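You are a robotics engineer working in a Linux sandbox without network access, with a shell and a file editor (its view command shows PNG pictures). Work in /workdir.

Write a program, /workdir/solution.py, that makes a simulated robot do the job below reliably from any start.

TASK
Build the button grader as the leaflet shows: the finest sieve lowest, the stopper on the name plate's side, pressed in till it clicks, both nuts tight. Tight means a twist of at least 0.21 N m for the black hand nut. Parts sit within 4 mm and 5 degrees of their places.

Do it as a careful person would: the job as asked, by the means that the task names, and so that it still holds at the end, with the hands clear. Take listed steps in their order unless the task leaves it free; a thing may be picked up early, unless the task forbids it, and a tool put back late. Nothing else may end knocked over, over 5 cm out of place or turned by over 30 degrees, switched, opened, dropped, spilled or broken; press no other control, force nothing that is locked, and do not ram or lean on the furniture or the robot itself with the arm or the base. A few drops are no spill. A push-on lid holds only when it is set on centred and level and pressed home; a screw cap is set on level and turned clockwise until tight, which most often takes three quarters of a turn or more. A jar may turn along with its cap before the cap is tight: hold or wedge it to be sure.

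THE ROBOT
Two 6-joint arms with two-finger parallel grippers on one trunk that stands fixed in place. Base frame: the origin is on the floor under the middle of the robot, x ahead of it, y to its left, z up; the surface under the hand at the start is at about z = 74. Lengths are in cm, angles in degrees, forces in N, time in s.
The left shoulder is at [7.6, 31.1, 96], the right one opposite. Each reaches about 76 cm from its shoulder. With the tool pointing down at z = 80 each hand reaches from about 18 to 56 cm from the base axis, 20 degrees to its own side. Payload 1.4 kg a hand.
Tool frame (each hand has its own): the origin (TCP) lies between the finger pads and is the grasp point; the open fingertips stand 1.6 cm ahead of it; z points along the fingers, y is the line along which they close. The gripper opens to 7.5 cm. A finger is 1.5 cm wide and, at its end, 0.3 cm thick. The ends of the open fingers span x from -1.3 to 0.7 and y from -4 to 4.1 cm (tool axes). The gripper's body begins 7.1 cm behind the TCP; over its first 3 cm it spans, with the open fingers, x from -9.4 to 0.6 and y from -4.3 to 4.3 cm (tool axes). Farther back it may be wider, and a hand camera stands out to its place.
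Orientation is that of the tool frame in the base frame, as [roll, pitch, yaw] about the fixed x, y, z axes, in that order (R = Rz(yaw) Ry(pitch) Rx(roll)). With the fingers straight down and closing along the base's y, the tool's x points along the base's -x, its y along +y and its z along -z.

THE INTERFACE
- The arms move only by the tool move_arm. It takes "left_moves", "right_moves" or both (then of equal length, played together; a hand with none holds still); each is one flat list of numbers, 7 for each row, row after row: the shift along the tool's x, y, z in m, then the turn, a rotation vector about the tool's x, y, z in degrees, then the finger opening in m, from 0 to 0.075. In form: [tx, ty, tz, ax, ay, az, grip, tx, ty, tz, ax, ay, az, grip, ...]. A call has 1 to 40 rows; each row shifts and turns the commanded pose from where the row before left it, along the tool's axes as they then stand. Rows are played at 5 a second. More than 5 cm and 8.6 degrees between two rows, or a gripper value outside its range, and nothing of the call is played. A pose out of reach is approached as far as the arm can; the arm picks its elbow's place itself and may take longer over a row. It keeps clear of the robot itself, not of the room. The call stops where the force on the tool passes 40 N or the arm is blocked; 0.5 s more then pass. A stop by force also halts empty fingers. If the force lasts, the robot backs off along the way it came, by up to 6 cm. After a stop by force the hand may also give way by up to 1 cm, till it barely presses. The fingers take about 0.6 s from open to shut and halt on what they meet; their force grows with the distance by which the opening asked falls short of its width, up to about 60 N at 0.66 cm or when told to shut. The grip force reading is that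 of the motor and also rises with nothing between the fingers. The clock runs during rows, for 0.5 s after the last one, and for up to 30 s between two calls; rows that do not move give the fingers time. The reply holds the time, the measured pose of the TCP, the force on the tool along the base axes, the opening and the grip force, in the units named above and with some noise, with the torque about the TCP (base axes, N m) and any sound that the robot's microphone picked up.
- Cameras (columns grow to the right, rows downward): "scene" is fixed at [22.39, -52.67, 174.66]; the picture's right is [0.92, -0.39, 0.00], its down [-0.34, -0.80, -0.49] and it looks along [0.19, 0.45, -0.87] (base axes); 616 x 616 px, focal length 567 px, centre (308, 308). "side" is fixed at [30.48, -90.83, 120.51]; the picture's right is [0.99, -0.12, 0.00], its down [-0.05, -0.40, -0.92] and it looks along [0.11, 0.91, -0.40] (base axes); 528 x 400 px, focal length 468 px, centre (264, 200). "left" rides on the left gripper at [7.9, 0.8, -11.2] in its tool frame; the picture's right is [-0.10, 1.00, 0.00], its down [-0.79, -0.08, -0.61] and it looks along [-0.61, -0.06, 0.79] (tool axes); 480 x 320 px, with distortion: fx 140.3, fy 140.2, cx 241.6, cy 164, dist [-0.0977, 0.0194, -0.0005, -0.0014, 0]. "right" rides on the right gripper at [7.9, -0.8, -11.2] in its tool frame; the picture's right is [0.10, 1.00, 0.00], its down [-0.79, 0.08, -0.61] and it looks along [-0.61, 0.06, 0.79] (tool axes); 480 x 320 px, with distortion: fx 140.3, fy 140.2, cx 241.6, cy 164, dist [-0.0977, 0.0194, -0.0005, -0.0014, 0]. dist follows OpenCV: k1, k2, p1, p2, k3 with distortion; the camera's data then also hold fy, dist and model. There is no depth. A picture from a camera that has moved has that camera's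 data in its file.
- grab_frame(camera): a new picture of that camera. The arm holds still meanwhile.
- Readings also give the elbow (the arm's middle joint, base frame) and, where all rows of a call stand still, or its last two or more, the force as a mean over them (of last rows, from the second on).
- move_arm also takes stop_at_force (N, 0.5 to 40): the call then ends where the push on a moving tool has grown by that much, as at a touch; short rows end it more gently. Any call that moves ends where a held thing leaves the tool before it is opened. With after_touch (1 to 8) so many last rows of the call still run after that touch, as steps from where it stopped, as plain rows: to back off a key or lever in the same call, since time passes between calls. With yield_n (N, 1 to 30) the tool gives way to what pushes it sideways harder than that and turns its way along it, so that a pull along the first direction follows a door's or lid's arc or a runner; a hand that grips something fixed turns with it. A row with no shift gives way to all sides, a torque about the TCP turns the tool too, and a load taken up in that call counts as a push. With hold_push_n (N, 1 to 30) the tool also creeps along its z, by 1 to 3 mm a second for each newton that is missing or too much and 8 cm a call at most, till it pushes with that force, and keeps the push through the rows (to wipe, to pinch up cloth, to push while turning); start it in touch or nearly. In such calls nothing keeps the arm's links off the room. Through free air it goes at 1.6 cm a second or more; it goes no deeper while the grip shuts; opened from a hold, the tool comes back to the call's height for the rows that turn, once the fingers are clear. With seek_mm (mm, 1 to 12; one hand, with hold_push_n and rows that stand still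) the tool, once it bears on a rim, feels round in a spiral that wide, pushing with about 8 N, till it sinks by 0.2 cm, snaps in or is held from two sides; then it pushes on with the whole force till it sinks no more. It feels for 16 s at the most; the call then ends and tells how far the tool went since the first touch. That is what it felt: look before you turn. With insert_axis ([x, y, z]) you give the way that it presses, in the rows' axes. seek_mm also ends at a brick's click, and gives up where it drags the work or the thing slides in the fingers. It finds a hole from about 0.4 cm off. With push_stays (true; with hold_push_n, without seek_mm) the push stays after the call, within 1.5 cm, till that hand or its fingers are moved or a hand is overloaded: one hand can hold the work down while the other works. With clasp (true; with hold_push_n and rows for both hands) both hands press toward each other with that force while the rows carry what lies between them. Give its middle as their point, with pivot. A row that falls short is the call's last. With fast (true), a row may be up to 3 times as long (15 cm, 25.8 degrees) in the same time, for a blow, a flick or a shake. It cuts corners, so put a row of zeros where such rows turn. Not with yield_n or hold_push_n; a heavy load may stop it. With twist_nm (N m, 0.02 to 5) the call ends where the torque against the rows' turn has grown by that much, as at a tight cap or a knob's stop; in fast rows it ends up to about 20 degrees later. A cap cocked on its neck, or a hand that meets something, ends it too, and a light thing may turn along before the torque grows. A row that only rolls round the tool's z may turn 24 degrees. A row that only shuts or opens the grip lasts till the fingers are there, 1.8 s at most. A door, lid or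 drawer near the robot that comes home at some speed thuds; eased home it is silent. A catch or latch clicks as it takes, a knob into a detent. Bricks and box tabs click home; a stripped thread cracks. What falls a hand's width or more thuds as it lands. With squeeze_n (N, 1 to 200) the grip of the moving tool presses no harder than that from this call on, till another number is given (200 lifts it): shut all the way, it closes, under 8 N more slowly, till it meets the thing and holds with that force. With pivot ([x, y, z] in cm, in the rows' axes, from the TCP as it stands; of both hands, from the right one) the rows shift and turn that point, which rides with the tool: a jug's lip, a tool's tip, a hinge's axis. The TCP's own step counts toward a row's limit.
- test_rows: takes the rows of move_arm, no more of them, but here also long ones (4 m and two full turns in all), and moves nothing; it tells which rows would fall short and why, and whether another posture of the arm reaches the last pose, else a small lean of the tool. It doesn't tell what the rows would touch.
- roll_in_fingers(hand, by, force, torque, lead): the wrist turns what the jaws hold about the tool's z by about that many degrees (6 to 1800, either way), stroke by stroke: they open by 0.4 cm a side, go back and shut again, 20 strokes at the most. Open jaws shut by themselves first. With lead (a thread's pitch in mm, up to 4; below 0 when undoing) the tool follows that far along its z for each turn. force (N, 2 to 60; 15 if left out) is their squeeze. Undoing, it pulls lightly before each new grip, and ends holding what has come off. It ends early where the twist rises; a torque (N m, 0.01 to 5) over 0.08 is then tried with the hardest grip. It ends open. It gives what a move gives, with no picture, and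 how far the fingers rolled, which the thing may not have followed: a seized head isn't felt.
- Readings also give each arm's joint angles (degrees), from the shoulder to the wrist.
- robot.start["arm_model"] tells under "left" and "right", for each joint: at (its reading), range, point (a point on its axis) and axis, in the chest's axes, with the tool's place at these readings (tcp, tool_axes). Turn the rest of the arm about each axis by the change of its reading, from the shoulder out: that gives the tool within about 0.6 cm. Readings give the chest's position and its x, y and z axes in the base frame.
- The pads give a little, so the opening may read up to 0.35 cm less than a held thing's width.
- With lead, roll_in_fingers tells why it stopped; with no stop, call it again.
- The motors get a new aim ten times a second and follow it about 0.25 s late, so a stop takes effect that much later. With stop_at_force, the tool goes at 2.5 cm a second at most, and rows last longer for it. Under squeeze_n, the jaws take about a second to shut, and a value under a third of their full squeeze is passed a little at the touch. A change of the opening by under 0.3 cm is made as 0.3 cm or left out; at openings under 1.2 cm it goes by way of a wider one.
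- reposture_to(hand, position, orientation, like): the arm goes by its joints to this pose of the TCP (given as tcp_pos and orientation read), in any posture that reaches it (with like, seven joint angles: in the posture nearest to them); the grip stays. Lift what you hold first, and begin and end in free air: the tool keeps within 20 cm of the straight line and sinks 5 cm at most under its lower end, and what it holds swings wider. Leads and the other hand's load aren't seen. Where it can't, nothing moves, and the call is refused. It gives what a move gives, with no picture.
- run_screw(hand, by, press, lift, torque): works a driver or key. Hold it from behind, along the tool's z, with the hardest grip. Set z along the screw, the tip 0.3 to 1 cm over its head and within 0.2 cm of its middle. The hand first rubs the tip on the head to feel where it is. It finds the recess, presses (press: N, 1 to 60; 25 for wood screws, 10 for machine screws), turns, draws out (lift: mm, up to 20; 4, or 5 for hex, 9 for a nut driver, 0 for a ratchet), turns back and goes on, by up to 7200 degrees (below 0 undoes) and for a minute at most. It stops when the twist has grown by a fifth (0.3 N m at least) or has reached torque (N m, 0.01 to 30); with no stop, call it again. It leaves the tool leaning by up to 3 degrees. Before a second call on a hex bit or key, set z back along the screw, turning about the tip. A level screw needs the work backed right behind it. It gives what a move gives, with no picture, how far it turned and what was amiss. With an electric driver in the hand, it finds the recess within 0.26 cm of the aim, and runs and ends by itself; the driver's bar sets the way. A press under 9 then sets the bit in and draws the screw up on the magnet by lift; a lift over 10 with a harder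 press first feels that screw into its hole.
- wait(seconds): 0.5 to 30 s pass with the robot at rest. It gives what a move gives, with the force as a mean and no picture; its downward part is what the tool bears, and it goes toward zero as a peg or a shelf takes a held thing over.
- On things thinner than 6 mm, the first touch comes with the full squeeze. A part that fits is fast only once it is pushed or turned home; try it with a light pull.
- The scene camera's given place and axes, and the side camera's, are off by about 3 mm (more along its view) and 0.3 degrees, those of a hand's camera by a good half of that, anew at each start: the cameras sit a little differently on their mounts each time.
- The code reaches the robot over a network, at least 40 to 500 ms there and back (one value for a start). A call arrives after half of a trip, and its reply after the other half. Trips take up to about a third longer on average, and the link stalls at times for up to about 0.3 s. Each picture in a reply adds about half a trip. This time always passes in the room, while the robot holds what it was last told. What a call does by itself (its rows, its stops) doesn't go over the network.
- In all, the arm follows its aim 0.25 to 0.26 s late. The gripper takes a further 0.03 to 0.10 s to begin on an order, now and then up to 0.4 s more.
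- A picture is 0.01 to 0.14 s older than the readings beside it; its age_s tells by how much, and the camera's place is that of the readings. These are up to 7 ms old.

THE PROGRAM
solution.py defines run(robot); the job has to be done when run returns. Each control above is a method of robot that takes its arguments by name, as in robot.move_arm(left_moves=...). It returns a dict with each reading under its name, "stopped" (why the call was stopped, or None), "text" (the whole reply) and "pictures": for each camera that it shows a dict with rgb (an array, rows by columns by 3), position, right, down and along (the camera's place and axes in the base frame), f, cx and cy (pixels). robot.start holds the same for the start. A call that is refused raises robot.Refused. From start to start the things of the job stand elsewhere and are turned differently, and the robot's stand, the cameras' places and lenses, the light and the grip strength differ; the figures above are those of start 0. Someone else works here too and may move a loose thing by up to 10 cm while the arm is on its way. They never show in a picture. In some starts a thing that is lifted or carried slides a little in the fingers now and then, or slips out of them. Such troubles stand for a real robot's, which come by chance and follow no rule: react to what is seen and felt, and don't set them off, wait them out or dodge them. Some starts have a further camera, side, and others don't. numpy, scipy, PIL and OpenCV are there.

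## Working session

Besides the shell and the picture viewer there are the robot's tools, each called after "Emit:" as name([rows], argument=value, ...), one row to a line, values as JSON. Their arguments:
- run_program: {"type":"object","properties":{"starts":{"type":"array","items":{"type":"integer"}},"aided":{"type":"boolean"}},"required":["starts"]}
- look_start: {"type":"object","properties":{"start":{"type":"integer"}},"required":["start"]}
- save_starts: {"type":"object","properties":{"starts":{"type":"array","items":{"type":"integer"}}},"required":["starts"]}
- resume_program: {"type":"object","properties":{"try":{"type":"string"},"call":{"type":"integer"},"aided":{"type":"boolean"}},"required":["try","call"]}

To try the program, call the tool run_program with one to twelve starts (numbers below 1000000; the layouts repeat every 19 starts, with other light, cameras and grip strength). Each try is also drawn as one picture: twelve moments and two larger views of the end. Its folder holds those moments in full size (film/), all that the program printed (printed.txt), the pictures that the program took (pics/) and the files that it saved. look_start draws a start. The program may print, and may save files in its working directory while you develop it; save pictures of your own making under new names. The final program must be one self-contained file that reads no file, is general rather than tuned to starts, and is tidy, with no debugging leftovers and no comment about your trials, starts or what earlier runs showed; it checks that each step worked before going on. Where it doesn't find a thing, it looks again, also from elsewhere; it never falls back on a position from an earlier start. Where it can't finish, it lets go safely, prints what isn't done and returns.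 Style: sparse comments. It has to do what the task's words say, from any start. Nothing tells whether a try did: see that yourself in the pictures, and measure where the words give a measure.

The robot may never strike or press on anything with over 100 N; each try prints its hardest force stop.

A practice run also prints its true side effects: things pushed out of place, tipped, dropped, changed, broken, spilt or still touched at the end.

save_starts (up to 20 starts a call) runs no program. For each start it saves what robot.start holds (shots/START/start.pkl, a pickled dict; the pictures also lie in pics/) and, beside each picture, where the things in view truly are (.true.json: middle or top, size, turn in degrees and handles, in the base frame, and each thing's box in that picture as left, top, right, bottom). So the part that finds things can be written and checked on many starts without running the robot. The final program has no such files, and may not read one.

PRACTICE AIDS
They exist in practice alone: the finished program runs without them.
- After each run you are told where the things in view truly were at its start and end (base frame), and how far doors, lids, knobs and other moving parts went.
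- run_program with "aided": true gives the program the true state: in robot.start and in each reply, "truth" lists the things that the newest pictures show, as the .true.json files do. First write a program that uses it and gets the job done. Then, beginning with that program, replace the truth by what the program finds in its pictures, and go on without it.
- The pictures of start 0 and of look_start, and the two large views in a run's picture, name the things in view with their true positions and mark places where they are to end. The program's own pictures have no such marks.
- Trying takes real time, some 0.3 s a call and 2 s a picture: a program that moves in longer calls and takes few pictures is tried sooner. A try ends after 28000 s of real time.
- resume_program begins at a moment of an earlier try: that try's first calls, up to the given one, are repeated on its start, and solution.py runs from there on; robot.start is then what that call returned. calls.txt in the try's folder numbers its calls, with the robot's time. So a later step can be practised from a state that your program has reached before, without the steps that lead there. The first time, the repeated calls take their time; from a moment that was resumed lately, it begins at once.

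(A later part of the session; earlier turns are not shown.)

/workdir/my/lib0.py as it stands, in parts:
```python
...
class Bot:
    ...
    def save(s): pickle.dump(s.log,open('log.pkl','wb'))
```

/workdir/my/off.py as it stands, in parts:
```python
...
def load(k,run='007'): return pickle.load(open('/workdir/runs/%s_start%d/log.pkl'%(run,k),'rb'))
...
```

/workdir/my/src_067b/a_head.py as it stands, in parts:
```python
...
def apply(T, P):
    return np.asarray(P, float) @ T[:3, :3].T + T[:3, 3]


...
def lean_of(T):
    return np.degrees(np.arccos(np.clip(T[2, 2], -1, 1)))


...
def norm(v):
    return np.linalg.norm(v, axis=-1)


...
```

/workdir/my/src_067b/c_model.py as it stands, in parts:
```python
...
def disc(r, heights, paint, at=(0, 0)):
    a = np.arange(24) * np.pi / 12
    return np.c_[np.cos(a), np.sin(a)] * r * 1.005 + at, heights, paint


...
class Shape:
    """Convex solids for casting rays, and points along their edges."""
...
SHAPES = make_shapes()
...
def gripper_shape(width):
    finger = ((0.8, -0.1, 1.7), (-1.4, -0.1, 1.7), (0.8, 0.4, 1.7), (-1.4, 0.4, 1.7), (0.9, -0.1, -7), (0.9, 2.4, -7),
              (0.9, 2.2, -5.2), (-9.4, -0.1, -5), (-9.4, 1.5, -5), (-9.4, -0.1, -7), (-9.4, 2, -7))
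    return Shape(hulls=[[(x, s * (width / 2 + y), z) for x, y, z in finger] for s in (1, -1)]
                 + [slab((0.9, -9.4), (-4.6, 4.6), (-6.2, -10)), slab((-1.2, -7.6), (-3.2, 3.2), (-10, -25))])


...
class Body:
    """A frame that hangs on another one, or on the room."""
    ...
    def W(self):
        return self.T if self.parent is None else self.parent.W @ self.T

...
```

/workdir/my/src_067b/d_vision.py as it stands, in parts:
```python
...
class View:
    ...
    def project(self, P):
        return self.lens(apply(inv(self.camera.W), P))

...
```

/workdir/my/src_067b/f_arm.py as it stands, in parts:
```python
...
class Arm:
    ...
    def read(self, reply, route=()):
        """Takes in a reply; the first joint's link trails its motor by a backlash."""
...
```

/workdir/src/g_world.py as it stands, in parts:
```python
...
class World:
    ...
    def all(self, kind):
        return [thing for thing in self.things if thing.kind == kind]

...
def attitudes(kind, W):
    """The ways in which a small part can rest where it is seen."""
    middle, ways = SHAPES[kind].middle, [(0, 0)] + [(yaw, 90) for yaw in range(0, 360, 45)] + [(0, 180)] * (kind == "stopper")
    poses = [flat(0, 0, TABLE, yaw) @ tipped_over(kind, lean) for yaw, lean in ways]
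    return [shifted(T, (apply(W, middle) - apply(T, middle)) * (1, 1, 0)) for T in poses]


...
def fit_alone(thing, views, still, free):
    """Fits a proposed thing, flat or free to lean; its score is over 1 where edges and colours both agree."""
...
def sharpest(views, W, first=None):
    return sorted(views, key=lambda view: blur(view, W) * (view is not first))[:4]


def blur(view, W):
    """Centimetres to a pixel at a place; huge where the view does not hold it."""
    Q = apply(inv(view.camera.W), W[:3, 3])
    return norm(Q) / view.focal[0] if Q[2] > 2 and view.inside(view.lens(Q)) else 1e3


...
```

```bash
cd /workdir && cat src/d_vision.py && sed -n 1,175p src/c_model.py
```

```text
# ---------------------------------------------------------------- fitting shapes to pictures

OPPONENT = np.array([[1 / 3, 1 / 3, 1 / 3], [1.2, -1.2, 0], [-0.75, -0.75, 1.5]])


def tones(rgb):
    """Lightness, redness and blueness, in which a change of light is only a shift."""
    return np.log(np.maximum(rgb, 0) + 12.0) @ OPPONENT.T


def shade(paint, slope):
    return SIDE_TONE[paint] + (TOP_TONE - SIDE_TONE)[paint] * np.clip(slope, 0, 1)[..., None]


def likeness(tone, paint, slope=1.0):
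    return np.exp(-0.5 * (((tone - shade(paint, np.asarray(slope))) / TONE_SPREAD[paint]) ** 2).sum(-1))


def camera_pose(picture):
    u, _, vt = np.linalg.svd(np.c_[picture["right"], picture["down"], picture["along"]])
    return pose(picture["position"], u @ vt)


class View:
    def __init__(self, picture, camera):
        self.camera, self.light, self.robot = camera, np.zeros(3), []
        self.rgb = np.asarray(picture["rgb"], np.float32)
        self.focal = np.array([picture["f"], picture.get("fy", picture["f"])])
        self.centre = np.array([picture["cx"], picture["cy"]]) - 0.5
        self.dist = np.asarray(picture.get("dist", np.zeros(5)), float)

    def lens(self, Q):
        x = np.clip(Q[..., :2] / np.maximum(Q[..., 2:], 1e-3), -9, 9)
        a, b, k = x[..., :1], x[..., 1:], self.dist
        r = a * a + b * b
        skew = np.concatenate([2 * k[2] * a * b + k[3] * (r + 2 * a * a), k[2] * (r + 2 * b * b) + 2 * k[3] * a * b], -1)
        return (x * (1 + k[0] * r + k[1] * r * r + k[4] * r ** 3) + skew) * self.focal + self.centre

    def project(self, P):
        return self.lens(apply(inv(self.camera.W), P))

    def inside(self, uv):
        return ((uv > 3) & (uv < np.array(self.rgb.shape[1::-1]) - 4)).all(-1)

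    def pixels(self, uv):
        uv = uv.astype(np.float32)
        return cv2.remap(self.rgb, uv[..., 0], uv[..., 1], cv2.INTER_CUBIC, borderMode=cv2.BORDER_REPLICATE)

    def sample(self, P):
        """The tones at a grid of points in the room, and which of them lie in the picture."""
        Q = apply(inv(self.camera.W), P)
        uv = self.lens(Q)
        return tones(self.pixels(uv)) - self.light, self.inside(uv) & (Q[..., 2] > 1.5)

    def rays(self, step):
        """A point on the line of sight of every so many pixels."""
        uv = grid(np.arange(0.0, self.rgb.shape[0], step), np.arange(0.0, self.rgb.shape[1], step), 0)[..., 1::-1]
        x = cv2.undistortPoints(((uv - self.centre) / self.focal).reshape(-1, 1, 2), np.eye(3), self.dist)[:, 0]
        return apply(self.camera.W, np.c_[x, np.ones(len(x))]).reshape(*uv.shape[:2], 3)

    def expect(self, P, scene):
        """Distance, paint and slope of what the picture should show in the direction of each point."""
        eye = self.camera.W[:3, 3]
        return [x.reshape(P.shape[:-1]) for x in cast(eye, unit(P.reshape(-1, 3) - eye), scene + self.robot)]

    def bare_table(self, P, scene):
        return self.expect(P, scene)[1] == PAINT["table"]

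    def measure_light(self, scene):
        self.light = np.zeros(3)
        P = grid(np.arange(33.0, 63), np.arange(-48.0, 56), TABLE)
        tone, shown = self.sample(P)
        tone = tone[shown & self.bare_table(P, scene)]
        self.light = np.median(tone, 0) if len(tone) > 30 else np.median(tones(self.rgb[:100]), (0, 1))

    def prefers(self, scene, other, body):
        """By how much the colours round a body agree better with one scene than with another, and on how many pixels."""
        eye, middle, s = self.camera.W[:3, 3], apply(body.W, body.shape.middle), np.linspace(-1, 1, 60)
        P = middle + grid(s, s, 0) @ np.linalg.svd((middle - eye)[None])[2][::-1] * body.shape.radius
        tone, shown = self.sample(P)
        (_, paint, slope), (_, paint2, slope2) = self.expect(P[shown], scene), self.expect(P[shown], other)
        gain = (likeness(tone[shown], paint, slope) - likeness(tone[shown], paint2, slope2))[paint != paint2]
        area = (self.focal[0] * body.shape.radius / 30 / norm(middle - eye)) ** 2
        return np.array([gain.sum(), len(gain)]) * area


def grid(xs, ys, z):
    return np.stack(np.broadcast_arrays(xs[:, None], ys[None], float(z)), -1)


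def cast(eye, rays, scene):
    """Distance, paint and upward slope of the face that each ray meets first."""
    depth = np.where(rays[:, 2] < -1e-3, (TABLE - eye[2]) / np.minimum(rays[:, 2], -1e-3), 1e4)
    paint, slope = np.zeros(len(rays), int), np.ones(len(rays))
    for body in scene:
        W, shape = body.W, body.shape
        origin, local = apply(inv(W), eye), rays @ W[:3, :3]
        middle = shape.middle - origin
        near = np.flatnonzero(middle @ middle - (local @ middle) ** 2 < shape.radius ** 2)
        for normals, offsets, own in shape.solids if len(near) else ():
            rate = local[near] @ normals.T + 1e-12
            crossing = (offsets - normals @ origin) / rate
            entries = np.where(rate < 0, crossing, -1e9)
            entry = entries.max(1)
            hit = (entry > 0) & (entry < depth[near]) & (entry < np.where(rate > 0, crossing, 1e9).min(1))
            k = near[hit]
            depth[k], paint[k], slope[k] = entry[hit], own, normals[entries[hit].argmax(1)] @ W[2, :3]
    return depth, paint, slope


class Edges:
    """Points on the edges of bodies that a view should show, and the like edges near them in its picture."""

    def __init__(self, view, bodies, scene, reach):
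        self.view, self.bodies = view, bodies
        lens = view.camera.W
        eye, found = lens[:3, 3], []
        for k, body in enumerate(bodies):
            shape, W = body.shape, body.W
            sight = apply(inv(W), eye) - shape.points
            a, b = (sight * shape.face_a).sum(1) > 0, (sight * shape.face_b).sum(1) > 0
            chosen = np.flatnonzero((a != b) | (a & b & ((shape.face_a * shape.face_b).sum(1) < 0.5)))
            local, step = shape.points[chosen], shape.steps[chosen] @ W[:3, :3].T
            P = apply(W, local)
            uv = view.project(P)
            run = view.project(P + 0.1 * step) - uv
            keep = view.inside(uv) & ((P - eye) @ lens[:3, 2] > 1.5) & (shape.rank[chosen] < norm(run) * 4)
            found.append(np.c_[np.full(len(P), k), local, P, step, uv, unit(run)[:, ::-1] * (-1, 1)][keep])
        owner, local, P, step, uv, across = np.split(np.vstack(found), (1, 4, 7, 10, 12), 1)
        side = unit(np.cross(P - eye, step))
        scale = ((view.project(P + 0.01 * side) - uv) * across).sum(1) / 0.01 + 1e-9
        half = 0.5 * side / scale[:, None]
        depth, paint, slope = view.expect(np.array([P - half, P + half]), scene)
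        expected = shade(paint, slope)
        contrast, rod = expected[1] - expected[0], (paint == PAINT["rod"]).sum(0) == 1
        keep = (depth.min(0) > norm(P - eye) - 0.25 - 3 / np.abs(scale)) & ((norm(contrast) > 0.12) | rod) \
            & (paint != PAINT["robot"]).all(0)
        self.owner, self.local, self.uv, self.across = owner[keep, 0].astype(int), local[keep], uv[keep], across[keep]
        self.match = np.zeros(keep.sum())
        if keep.any():
            self.search(contrast[keep], paint[:, keep], rod[keep], reach)

    def search(self, contrast, paint, rod, reach):
        s = np.arange(-reach - 2, reach + 2.01, 0.5)
        across = self.across[:, None]
        line, along = self.uv[:, None] + s[:, None] * across, across[..., ::-1] * (1, -1)
        profile = sum(self.view.pixels(line + k * along) for k in (-0.8, 0, 0.8)) / 3
        steep, tone, s = norm(profile[:, 4:-2] - profile[:, 2:-4]), tones(profile), s[4:-4]
        weight = np.where(SHINY[paint].any(0)[:, None, None], (0.3, 1, 1), 1.0)
        seen, wanted = (tone[:, 7:-1] - tone[:, 1:-7]) * weight, contrast[:, None] * weight
        agreement = (unit(seen) * unit(wanted)).sum(-1)
        in_shadow = np.where((paint[0] == paint[1])[:, None], -0.7 * agreement, -1)
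        like = np.clip((np.maximum(agreement, in_shadow) - 0.35) / 0.45, 0, 1) \
            * np.clip((norm(seen) / (norm(wanted) + 1e-6) - 0.12) / 0.33, 0, 1)
        before, here, after = steep[:, :-2], steep[:, 1:-1], steep[:, 2:]
        quality = np.where(rod[:, None], 0.6, like) * np.clip((here - 3) / 12, 0, 1) * ((here > before) & (here >= after))
        offset = s + 0.25 * np.clip((before - after) / np.minimum(before - 2 * here + after, -1e-6), -1, 1)
        best = np.argsort(-quality * (1 - 0.3 * np.abs(s) / reach), 1)[:, :3]
        self.offset, self.quality = np.take_along_axis(offset, best, 1), np.take_along_axis(quality, best, 1)

    def equations(self, spread):
        """For each body: normal equations for its motion against the camera."""
        if not len(self.owner):
            return
        W = np.array([body.W for body in self.bodies])[self.owner]
        P = np.einsum("nij,nj->ni", W[:, :3, :3], self.local) + W[:, :3, 3]
        uv = self.view.project(P[:, None] + 0.01 * np.eye(4)[:, 1:])
        x = ((uv - self.uv[:, None]) * self.across[:, None]).sum(-1)
        gradient, error = (x[:, 1:] - x[:, :1]) / 0.01, x[:, :1] - self.offset
        belief = self.quality * np.exp(-0.5 * (error / spread) ** 2)
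        weight = self.quality * belief / (belief.sum(1, keepdims=True) + 0.25) / (1.6 * spread) ** 2
        self.match = (np.minimum(2 * self.quality, 1) * np.exp(-0.5 * error ** 2)).max(1)
        rows = np.c_[gradient, np.cross(P, gradient)]
        for k in np.unique(self.owner):
            own = self.owner == k
            yield self.bodies[k], rows[own].T @ (rows * weight.sum(1)[:, None])[own], rows[own].T @ (weight * error).sum(1)[own]

    def support(self, body):
        """How many edge points of the body should show, and how many of them do."""
        own = self.owner == self.bodies.index(body)
        return np.array([own.sum(), self.match[own].sum()])


class Belief:
    """A Kalman filter over the places of all things and the errors of arms and cameras."""

    def __init__(self):
        self.slots, self.cov = {}, np.zeros((0, 0))

    def reset(self, body, sigma):
        if body not in self.slots:
            self.slots[body] = slice(len(self.cov), len(self.cov) + body.size)
            self.cov = np.pad(self.cov, (0, body.size))
        self.loosen(body, sigma, 0.0)

    def loosen(self, body, sigma, keep=1.0, about=None):
        """Adds doubt along and about the body's axes, or those of another body."""
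        k, ways = self.slots[body], np.diag(sigma)
        if about:
            ways = np.linalg.solve(body.motion(), about.motion()) @ ways
        self.cov[k] *= keep
        self.cov[:, k] *= keep
        self.cov[k, k] += ways @ ways.T

    def coupling(self, body, other, motions):
        J = np.zeros((6, len(self.cov)))
        for sign, chain in ((1, body.chain()), (-1, other.chain() if other else ())):
            for link in chain:
                if link in self.slots:
                    if link not in motions:
                        motions[link] = link.motion()
                    J[:, self.slots[link]] += sign * motions[link]
        return J

    def doubt(self, body, other=None):
        """Standard deviations of a body's pose against another, in its own axes."""
        J = np.linalg.solve(body.motion(), self.coupling(body, other, {}))
        return np.sqrt(np.abs(np.diag(J @ self.cov @ J.T)))

    def shift(self, x):
        for body, k in self.slots.items():
            if np.abs(x[k]).max() > 1e-9:
                body.nudge(x[k])

    def fit(self, views, bodies, scene, reaches):
        """Moves everything till the edges of the bodies lie on those in the pictures; returns their support."""
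        n = len(self.cov)
        moved, eye, slack = np.zeros(n), np.eye(n), np.diag(np.square([0.015] * 3 + [0.1] * 3))
        for reach in reaches:
            edges = [Edges(view, bodies, scene, reach) for view in views]
            for spread in np.geomspace(0.7 * reach, max(0.2 * reach, 0.5), 4):
                H, g, motions = np.zeros((n, n)), np.zeros(n), {}
                for seen in edges:
                    for body, A, b in seen.equations(spread):
                        J = self.coupling(body, seen.view.camera, motions)
                        wanted, got = seen.support(body)
                        trust = 1.0 if reach > reaches[-1] else np.clip(got / wanted / 0.2 - 1, 0, 1)
                        soften = trust * np.linalg.inv(np.eye(6) + A @ motions[body] @ slack @ motions[body].T)
                        H, g = H + J.T @ soften @ A @ J, g + J.T @ soften @ b
                total = self.cov @ np.linalg.solve(eye + H @ self.cov, H @ moved - g)
                self.shift(total - moved)
                moved = total
        cov = np.linalg.solve(eye + self.cov @ H, self.cov)
        self.cov, self.edges = (cov + cov.T) / 2, edges
        return {body: sum(seen.support(body) for seen in edges) for body in bodies}


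# ---------------------------------------------------------------- shapes of the things

# Lightness, redness and blueness against the table's: of a top face, then of a side face.
PAINTS = dict(
    table=(0, 0, 0, 0, 0, 0), white=(0.18, -0.08, 0.25, -0.26, -0.05, 0.17),
    red=(-0.52, 0.72, -0.32, -1.05, 0.9, -0.5), yellow=(-0.13, 0.09, -0.85, -0.92, 0.17, -1.4),
    green=(-0.51, -0.55, 0.09, -1.05, -0.66, 0.03), blue=(-0.46, -0.36, 1.05, -1.06, -0.47, 1.25),
    black=(-0.85, -0.06, 0.24, -1.4, -0.04, 0.17), mesh=(-0.3, -0.07, 0.23, -0.6, -0.04, 0.1),
    floor=(-0.4, -0.1, 0.29, -0.6, -0.05, 0.15), walnut=(-0.7, 0.25, -0.24, -1.12, 0.26, -0.38),
    pine=(-0.17, 0.12, -0.29, -0.5, 0.13, -0.33), handle=(-0.63, 0.3, -0.4, -1.2, 0.34, -0.6),
    frame=(-0.25, -0.06, 0.27, -0.7, 0.03, 0.1), rod=(-0.3, -0.05, 0.17, -0.48, 0.04, -0.02),
    bar=(0.1, -0.1, 0.32, -0.29, -0.02, 0.08), hole=(-0.7, -0.03, 0.1, -0.7, -0.03, 0.1),
    rubber=(-0.25, -0.09, 0.29, -0.68, -0.03, 0.1), orange=(-0.39, 0.64, -0.7, -0.97, 0.7, -0.95),
    brass=(-0.3, 0.08, -0.55, -0.7, 0.15, -0.8), plate=(-0.3, 0.02, -0.03, -0.3, 0.02, -0.03),
    nut=(-0.85, -0.04, 0.13, -1.3, -0.02, 0.08), robot=(-1.0, -0.05, 0.2, -1.2, -0.05, 0.2))
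PAINT = {name: k for k, name in enumerate(PAINTS)}
TOP_TONE, SIDE_TONE = np.split(np.array(list(PAINTS.values())), 2, 1)
SHINY = np.isin(list(PAINTS), ("mesh", "frame", "rod", "bar", "hole", "brass", "plate"))
TONE_SPREAD = np.c_[0.27 + 0.15 * SHINY, (0.05, 0.07) + 0.25 * np.abs(TOP_TONE[:, 1:]) + (0.03, 0.1) * np.abs(TOP_TONE[:, :1])]
TONE_SPREAD[PAINT["nut"]] = (0.42, 0.1, 0.25)

TRAYS = ("white", "red", "yellow", "green", "blue", "black")
NESTING = TRAYS + ("lid",)
KIT = dict(dict.fromkeys(TRAYS[1:] + ("base", "white", "lid", "bar", "stopper"), 1), nut=2, buffer=2)
ROD_X, ROD_SHOULDER, ROD_TOP = 9.2, 21.5, 24.7
PITCH, DECK, HOLE_Y = 2.5, 3.2, -3.0


def box(x, y, heights, paint, at=(0, 0)):
    return np.array([[-x, -y], [x, -y], [x, y], [-x, y]], float) + at, heights, paint


def disc(r, heights, paint, at=(0, 0)):
    a = np.arange(24) * np.pi / 12
    return np.c_[np.cos(a), np.sin(a)] * r * 1.005 + at, heights, paint


def walls(heights, paint):
    return [box(5.69, 0.4, heights, paint, (0, s * 5.29)) for s in (1, -1)] + \
           [box(0.4, 5.69, heights, paint, (s * 5.29, 0)) for s in (1, -1)]


def slab(xs, ys, zs):
    return list(itertools.product(xs, ys, zs))


class Shape:
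    """Convex solids for casting rays, and points along their edges."""

    def __init__(self, prisms=(), hulls=()):
        self.solids, corners, edges = [], [], []
        for outline, (low, high), paint in prisms:
            following = np.roll(outline, -1, 0)
            along = unit(following - outline)
            normal = np.c_[along[:, 1], -along[:, 0], 0 * along[:, 0]]
            offsets = np.r_[(normal[:, :2] * outline).sum(1), high, -low]
            self.solids.append((np.vstack([normal, UP, -UP]), offsets, PAINT[paint]))
            for j, (a, b) in enumerate(zip(outline, following)):
                corners += [(*a, low), (*a, high)]
                edges.append((np.r_[a, high], np.r_[b, high], normal[j], UP))
                if high - low > 0.05:
                    edges.append((np.r_[a, low], np.r_[b, low], normal[j], -UP))
                    edges.append((np.r_[a, low], np.r_[a, high], normal[j], normal[j - 1]))
        for points in hulls:
            planes = np.unique(ConvexHull(points).equations.round(4), axis=0)
            self.solids.append((planes[:, :3], -planes[:, 3], PAINT["robot"]))
            corners += list(points)
        rows = []
        for a, b, one, other in edges:
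            count = int(np.ceil(norm(b - a) / 0.3))
            rows += [np.r_[a + (b - a) * (j + 0.5) / count, (b - a) / count, one, other] for j in range(count)]
        self.points, self.steps, self.face_a, self.face_b = np.split(np.reshape(rows, (-1, 12)), 4, 1)
        self.rank = np.arange(len(rows)) * 0.618034 % 1
        self.low, self.high = np.min(corners, 0), np.max(corners, 0)
        self.middle = (self.low + self.high) / 2
        self.radius = norm(corners - self.middle).max()


def make_shapes():
    rods = [disc(r, heights, paint, (s * ROD_X, 0)) for s in (1, -1) for r, heights, paint in (
        (1.03, (DECK, 3.67), "frame"), (0.68, (DECK, ROD_SHOULDER), "rod"), (0.38, (ROD_SHOULDER, ROD_TOP), "rod"))]
    parts = {kind: walls((0.5, 3.0), kind) + [box(4.89, 4.89, (0, 0.85), "floor" if kind == "white" else "mesh")]
             for kind in TRAYS}
    parts.update(
        base=[box(11.47, 6.97, (0.35, DECK), "walnut"), box(5.55, 0.01, (0.76, 2.77), "plate", (0, -6.98))]
        + walls((DECK, 3.8), "frame") + rods,
        lid=[box(5.7, 5.7, (0.5, 1.35), "pine"), box(2.95, 1.04, (1.35, 3.0), "handle"),
             disc(1.2, (1.35, 1.36), "hole", (0, HOLE_Y))],
        bar=[box(10.79, 1.09, (0, 1.2), "bar")] + [disc(0.45, (1.2, 1.21), "hole", (s * ROD_X, 0)) for s in (1, -1)],
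        buffer=[disc(1.08, (0, 1.0), "rubber"), disc(0.45, (1.0, 1.01), "hole")],
        nut=[disc(1.46, (0.6, 1.6), "nut"), disc(0.78, (1.6, 1.61), "brass"), disc(0.38, (1.6, 1.62), "nut")],
        stopper=[disc(1.48, (0.8, 2.02), "orange"), disc(1.07, (0, 0.8), "orange")])
    return {kind: Shape(prisms) for kind, prisms in parts.items()}


SHAPES = make_shapes()

# Upright blocks that stand for the things as obstacles: x, half length, half width, rounding, bottom, top.
BLOCKS = dict({kind: [(0, 5.7, 5.7, 0, 0, 3.0)] for kind in TRAYS},
              base=[(0, 11.5, 7, 0, 0, 3.8)] + [(s * ROD_X, 0, 0, r, 0, top) for s in (1, -1)
                                                for r, top in ((0.7, ROD_SHOULDER), (0.4, ROD_TOP))],
              lid=[(0, 5.7, 5.7, 0, 0, 1.4), (0, 3, 1.05, 0, 0, 3.1)], bar=[(0, 10.8, 1.1, 0, 0, 1.2)],
              handle=[(0, 3, 1.05, 0, 0, 3.1)],
              buffer=[(0, 0, 0, 1.1, 0, 1.0)], nut=[(0, 0, 0, 1.5, 0, 1.6)], stopper=[(0, 0, 0, 1.5, 0, 2.2)])


@functools.lru_cache(None)
def gripper_shape(width):
    finger = ((0.8, -0.1, 1.7), (-1.4, -0.1, 1.7), (0.8, 0.4, 1.7), (-1.4, 0.4, 1.7), (0.9, -0.1, -7), (0.9, 2.4, -7),
              (0.9, 2.2, -5.2), (-9.4, -0.1, -5), (-9.4, 1.5, -5), (-9.4, -0.1, -7), (-9.4, 2, -7))
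    return Shape(hulls=[[(x, s * (width / 2 + y), z) for x, y, z in finger] for s in (1, -1)]
                 + [slab((0.9, -9.4), (-4.6, 4.6), (-6.2, -10)), slab((-1.2, -7.6), (-3.2, 3.2), (-10, -25))])


# The upper arm, the forearm and the wrist, as they hide things from a camera.
LIMBS = (Shape(hulls=[slab((-3.5, 3.5), (-4, 4), (0, 26))]),
         Shape(hulls=[slab((-4, 6), (-4.8, 4.8), (-4, 8)), slab((6, 28), (-3.5, 3.5), (2.5, 9.5))]),
         Shape(hulls=[slab((0, 11), (-3.5, 3.5), (-3, 9))]))


class Body:
    """A frame that hangs on another one, or on the room."""
    size = 6

    def __init__(self, T=None, parent=None, kind=None, shape=None):
        self.T = np.eye(4) if T is None else T
        self.parent, self.kind, self.shape = parent, kind, SHAPES.get(kind, shape)

    @property
    def W(self):
        return self.T if self.parent is None else self.parent.W @ self.T

    def chain(self):
        return [self] + (self.parent.chain() if self.parent else [])

    def motion(self):
        """Velocity at the room's origin and spin (radians) for a unit of each unknown."""
        W = self.W
        axes, spins = W[:3, :3].T, np.radians(W[:3, :3].T)
        return np.block([[axes, 0 * axes], [np.cross(W[:3, 3], spins), spins]]).T

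    def nudge(self, x):
        self.T = self.T @ twist(x)


class Linkage(Body):
    """The joints of an arm: they stand off their readings and sag under weight."""
    size = 12

    def __init__(self, shoulder):
        super().__init__(parent=shoulder)
        self.error, self.q = np.r_[np.zeros(6), 0, 0.045, 0.048, 0.2, 0.93, 0], None

    def true_angles(self, q):
        return q + self.error[:6] + self.error[6:] * gravity_torques(q)

    def read_angles(self, true):
        return true - self.error[:6] - self.error[6:] * gravity_torques(true - self.error[:6])

    def set(self, q):
        self.q = q
        self.frames = link_frames(self.true_angles(q))
        self.T = self.frames[-1]

    def motion(self):
        frames = self.parent.W @ np.array(self.frames[:6])
        spins = np.radians(frames[np.arange(6), :3, AXES])
        joints = np.c_[np.cross(frames[:, :3, 3], spins), spins].T
        return np.c_[joints, joints * gravity_torques(self.q)]

    def nudge(self, x):
        self.error = self.error + x
        self.set(self.q)
```

```bash
cd /workdir && export OMP_NUM_THREADS=1 OPENBLAS_NUM_THREADS=1 && cat > my/z7.py <<'EOF'
exec(open('/workdir/my/off.py').read())
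import glob
from PIL import Image, ImageDraw
def view(d):
    v=object.__new__(View);v.camera=Body(d['cam']);v.light=d['light'];v.rgb=np.float32(d['rgb']);v.focal=d['focal'];v.centre=d['centre'];v.dist=d['dist']
    v.robot=[Body(W,shape=gripper_shape(4.8)) for W in d['hands']];return v
SETS=[]
for f in sorted(glob.glob('/workdir/runs/068_start*/data.pkl')):
    for k,d in enumerate(pickle.load(open(f,'rb'))):
        d['name']=f.split('/')[-2][-3:]+'_%d'%k;d['vs']=[view(x) for x in d['views']];SETS.append(d)
if __name__=='__main__':
    rows=[]
    for d in SETS:
        P=apply(d['W'],SHAPES['stopper'].middle);tiles=[]
        vs=sorted(d['vs'],key=lambda v:blur(v,d['W']))[:4]
        for v in vs:
            uv=v.project(P);b=blur(v,d['W']);r=min(3.0/b,100) if b<100 else 30
            im=Image.fromarray(v.rgb.astype(np.uint8)).crop((int(uv[0]-r),int(uv[1]-r),int(uv[0]+r),int(uv[1]+r))).resize((130,130),Image.BICUBIC)
            e=v.camera.W[:3,3]-P
            ImageDraw.Draw(im).text((2,2),'%s t%s j%.0f\n%.2f el%.0f'%(d['name'],d['tilt'],lean_of(d['W']),b,np.degrees(np.arcsin(e[2]/norm(e)))),fill=(0,0,255))
            tiles.append(np.array(im))
        while len(tiles)<4: tiles.append(np.zeros((130,130,3),np.uint8))
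        rows.append(np.hstack(tiles[:4]));print(d['name'],d['tilt'],len(d['vs']),lean_of(d['W']).round())
    while len(rows)%3: rows.append(0*rows[0])
    n=len(rows)//3
    Image.fromarray(np.hstack([np.vstack(rows[i*n:(i+1)*n]) for i in range(3)])).save('/workdir/my/o.png')
EOF
python3 my/z7.py
```

```text
193_0 0 5 0.0
193_1 66 5 65.0
193_2 46 5 60.0
193_3 45 7 0.0
194_0 0 5 0.0
194_1 90 5 94.0
194_2 180 5 173.0
194_3 90 5 90.0
194_4 0 5 0.0
195_0 0 5 59.0
195_1 0 5 76.0
195_2 0 7 0.0
196_0 0 5 0.0
196_1 90 5 94.0
196_2 180 8 176.0
196_3 90 8 88.0
196_4 0 8 0.0
197_0 0 5 0.0
197_1 90 5 88.0
197_2 180 5 52.0
200_0 0 5 0.0
200_1 90 5 90.0
200_2 180 5 0.0
```

View /workdir/my/o.png

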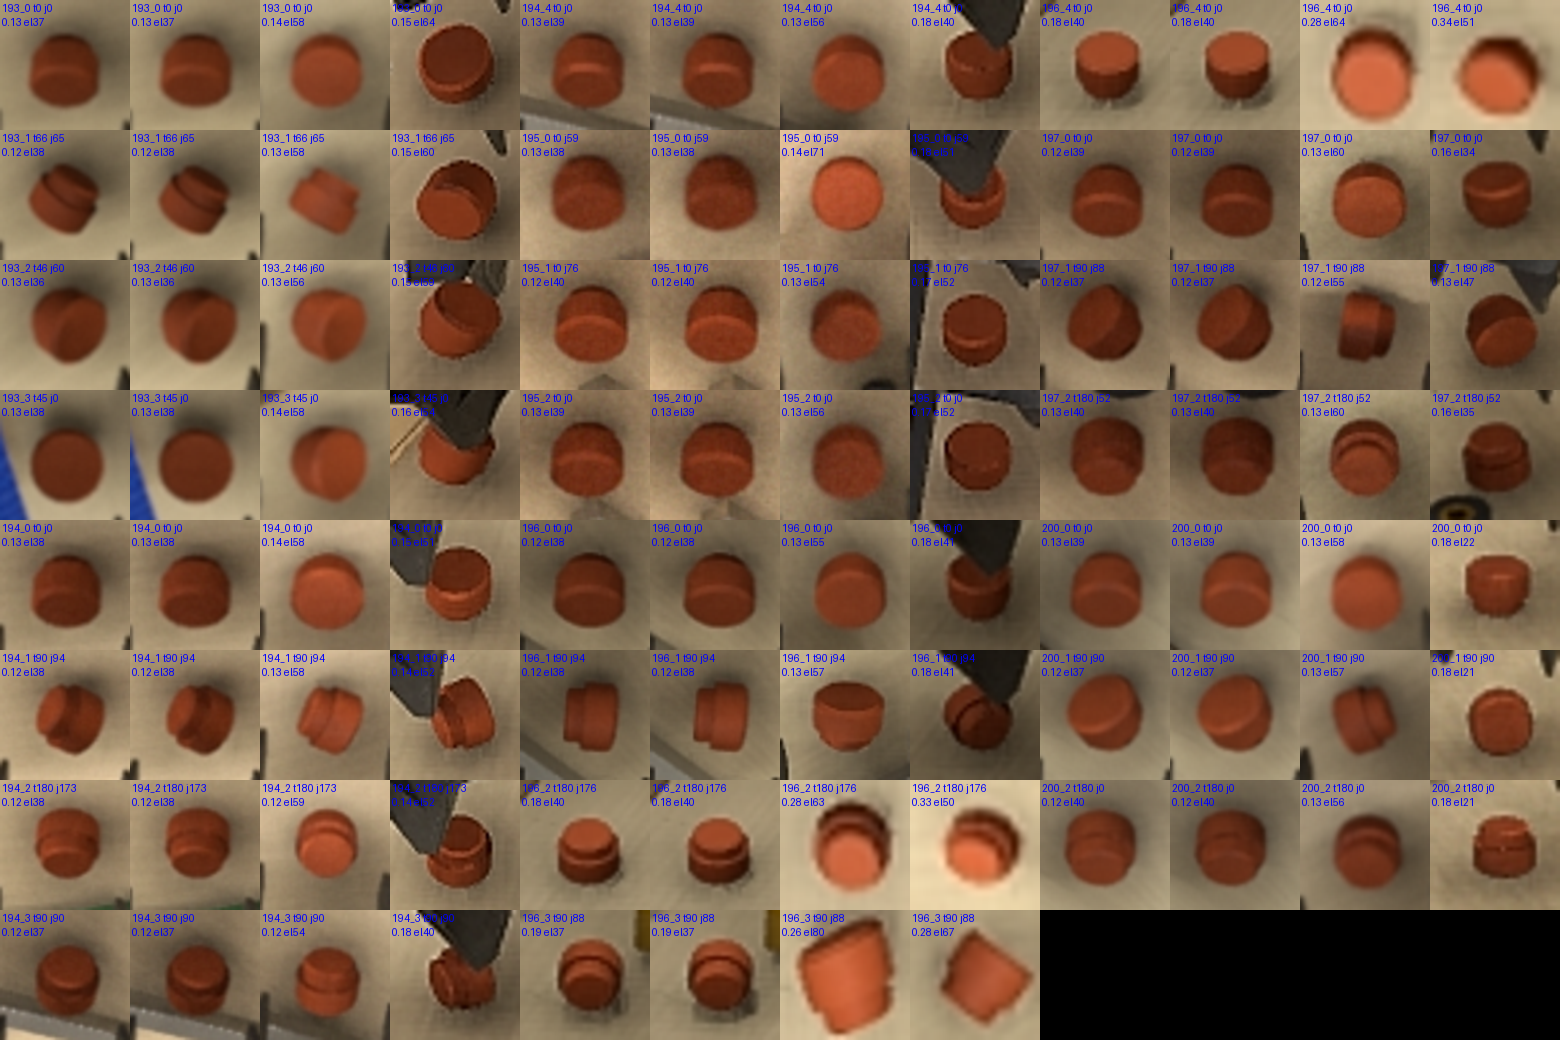

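```bash
cd /workdir && export OMP_NUM_THREADS=1 OPENBLAS_NUM_THREADS=1 && cat > my/z8.py <<'EOF'
__name__='x'
exec(open('/workdir/my/z7.py').read())
import time
def uniq(vs):
    out=[]
    for v in vs:
        if all(norm((v.camera.W-u.camera.W)[:3,3])>1 for u in out): out.append(v)
    return out
def test(name,n=4):
    print(name)
    for d in SETS:
        still=[Body(W,kind=k) for k,W in d['still']]
        vs=sharpest(uniq(d['vs']),d['W'])[:n]
        fits=[fit_alone(Body(T,kind='stopper'),vs,still,False) for T in attitudes('stopper',d['W'])]
        fits=[fit_alone(Body(f.thing.W,kind='stopper'),vs,still,False) for f in fits]
        m=[f.merit for f in fits]
        print('  ',d['name'],'%4d'%d['tilt'],'up %.2f  side %+.2f  inv %+.2f'%(m[0],max(m[1:-1])-m[0],m[-1]-m[0]))
test('now')
SHAPES['stopper']=Shape([disc(1.48,(0.8,2.02),'orange'),disc(1.17,(0,0.8),'orange')]);test('1.17')
EOF
time python3 my/z8.py
```

```text
now
   193_0    0 up 5.41  side -0.77  inv -1.66
   193_1   66 up 3.56  side +0.77  inv -1.04
   193_2   46 up 3.59  side +1.06  inv -0.96
   193_3   45 up 4.01  side +0.57  inv -1.97
   194_0    0 up 5.74  side -0.94  inv -1.75
   194_1   90 up 3.77  side +1.43  inv -0.70
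   194_2  180 up 5.20  side -0.46  inv +0.08
   194_3   90 up 4.06  side +1.34  inv -0.66
   194_4    0 up 5.60  side -0.77  inv -1.56
   195_0    0 up 5.28  side -0.33  inv -1.41
   195_1    0 up 4.89  side -0.10  inv -1.57
   195_2    0 up 4.98  side -0.32  inv -1.75
   196_0    0 up 5.78  side -0.89  inv -1.57
   196_1   90 up 3.73  side +1.87  inv -1.44
   196_2  180 up 5.23  side -0.33  inv +0.25
   196_3   90 up 5.16  side +0.53  inv -2.33
   196_4    0 up 5.90  side -1.03  inv -1.11
   197_0    0 up 5.96  side -1.16  inv -2.18
   197_1   90 up 3.68  side +2.00  inv -0.81
   197_2  180 up 4.61  side -0.05  inv +0.10
   200_0    0 up 5.70  side -0.91  inv -2.22
   200_1   90 up 4.36  side +1.32  inv -1.16
   200_2  180 up 4.81  side -0.23  inv +0.04
1.17
   193_0    0 up 5.28  side -0.84  inv -1.35
   193_1   66 up 3.40  side +0.78  inv -1.04
   193_2   46 up 3.40  side +1.18  inv -0.59
   193_3   45 up 3.90  side +0.50  inv -2.02
   194_0    0 up 5.69  side -0.90  inv -1.61
   194_1   90 up 3.51  side +1.77  inv -0.39
   194_2  180 up 5.17  side -0.45  inv +0.32
   194_3   90 up 3.93  side +1.32  inv -0.54
   194_4    0 up 5.47  side -0.68  inv -1.44
   195_0    0 up 5.14  side -0.50  inv -1.20
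   195_1    0 up 4.76  side -0.22  inv -1.53
   195_2    0 up 4.93  side -0.35  inv -1.61
   196_0    0 up 5.69  side -1.04  inv -1.41
   196_1   90 up 3.57  side +2.02  inv -1.23
   196_2  180 up 5.27  side -0.57  inv +0.21
   196_3   90 up 5.19  side +0.53  inv -2.77
   196_4    0 up 5.84  side -0.89  inv -1.02
   197_0    0 up 5.86  side -1.14  inv -1.65
   197_1   90 up 3.36  side +2.27  inv -0.42
   197_2  180 up 4.59  side -0.11  inv +0.16
   200_0    0 up 5.56  side -0.78  inv -2.11
   200_1   90 up 4.18  side +1.49  inv -1.01
   200_2  180 up 4.68  side -0.36  inv +0.13
real	1m47.503s
user	1m40.041s
sys	0m7.391s
```

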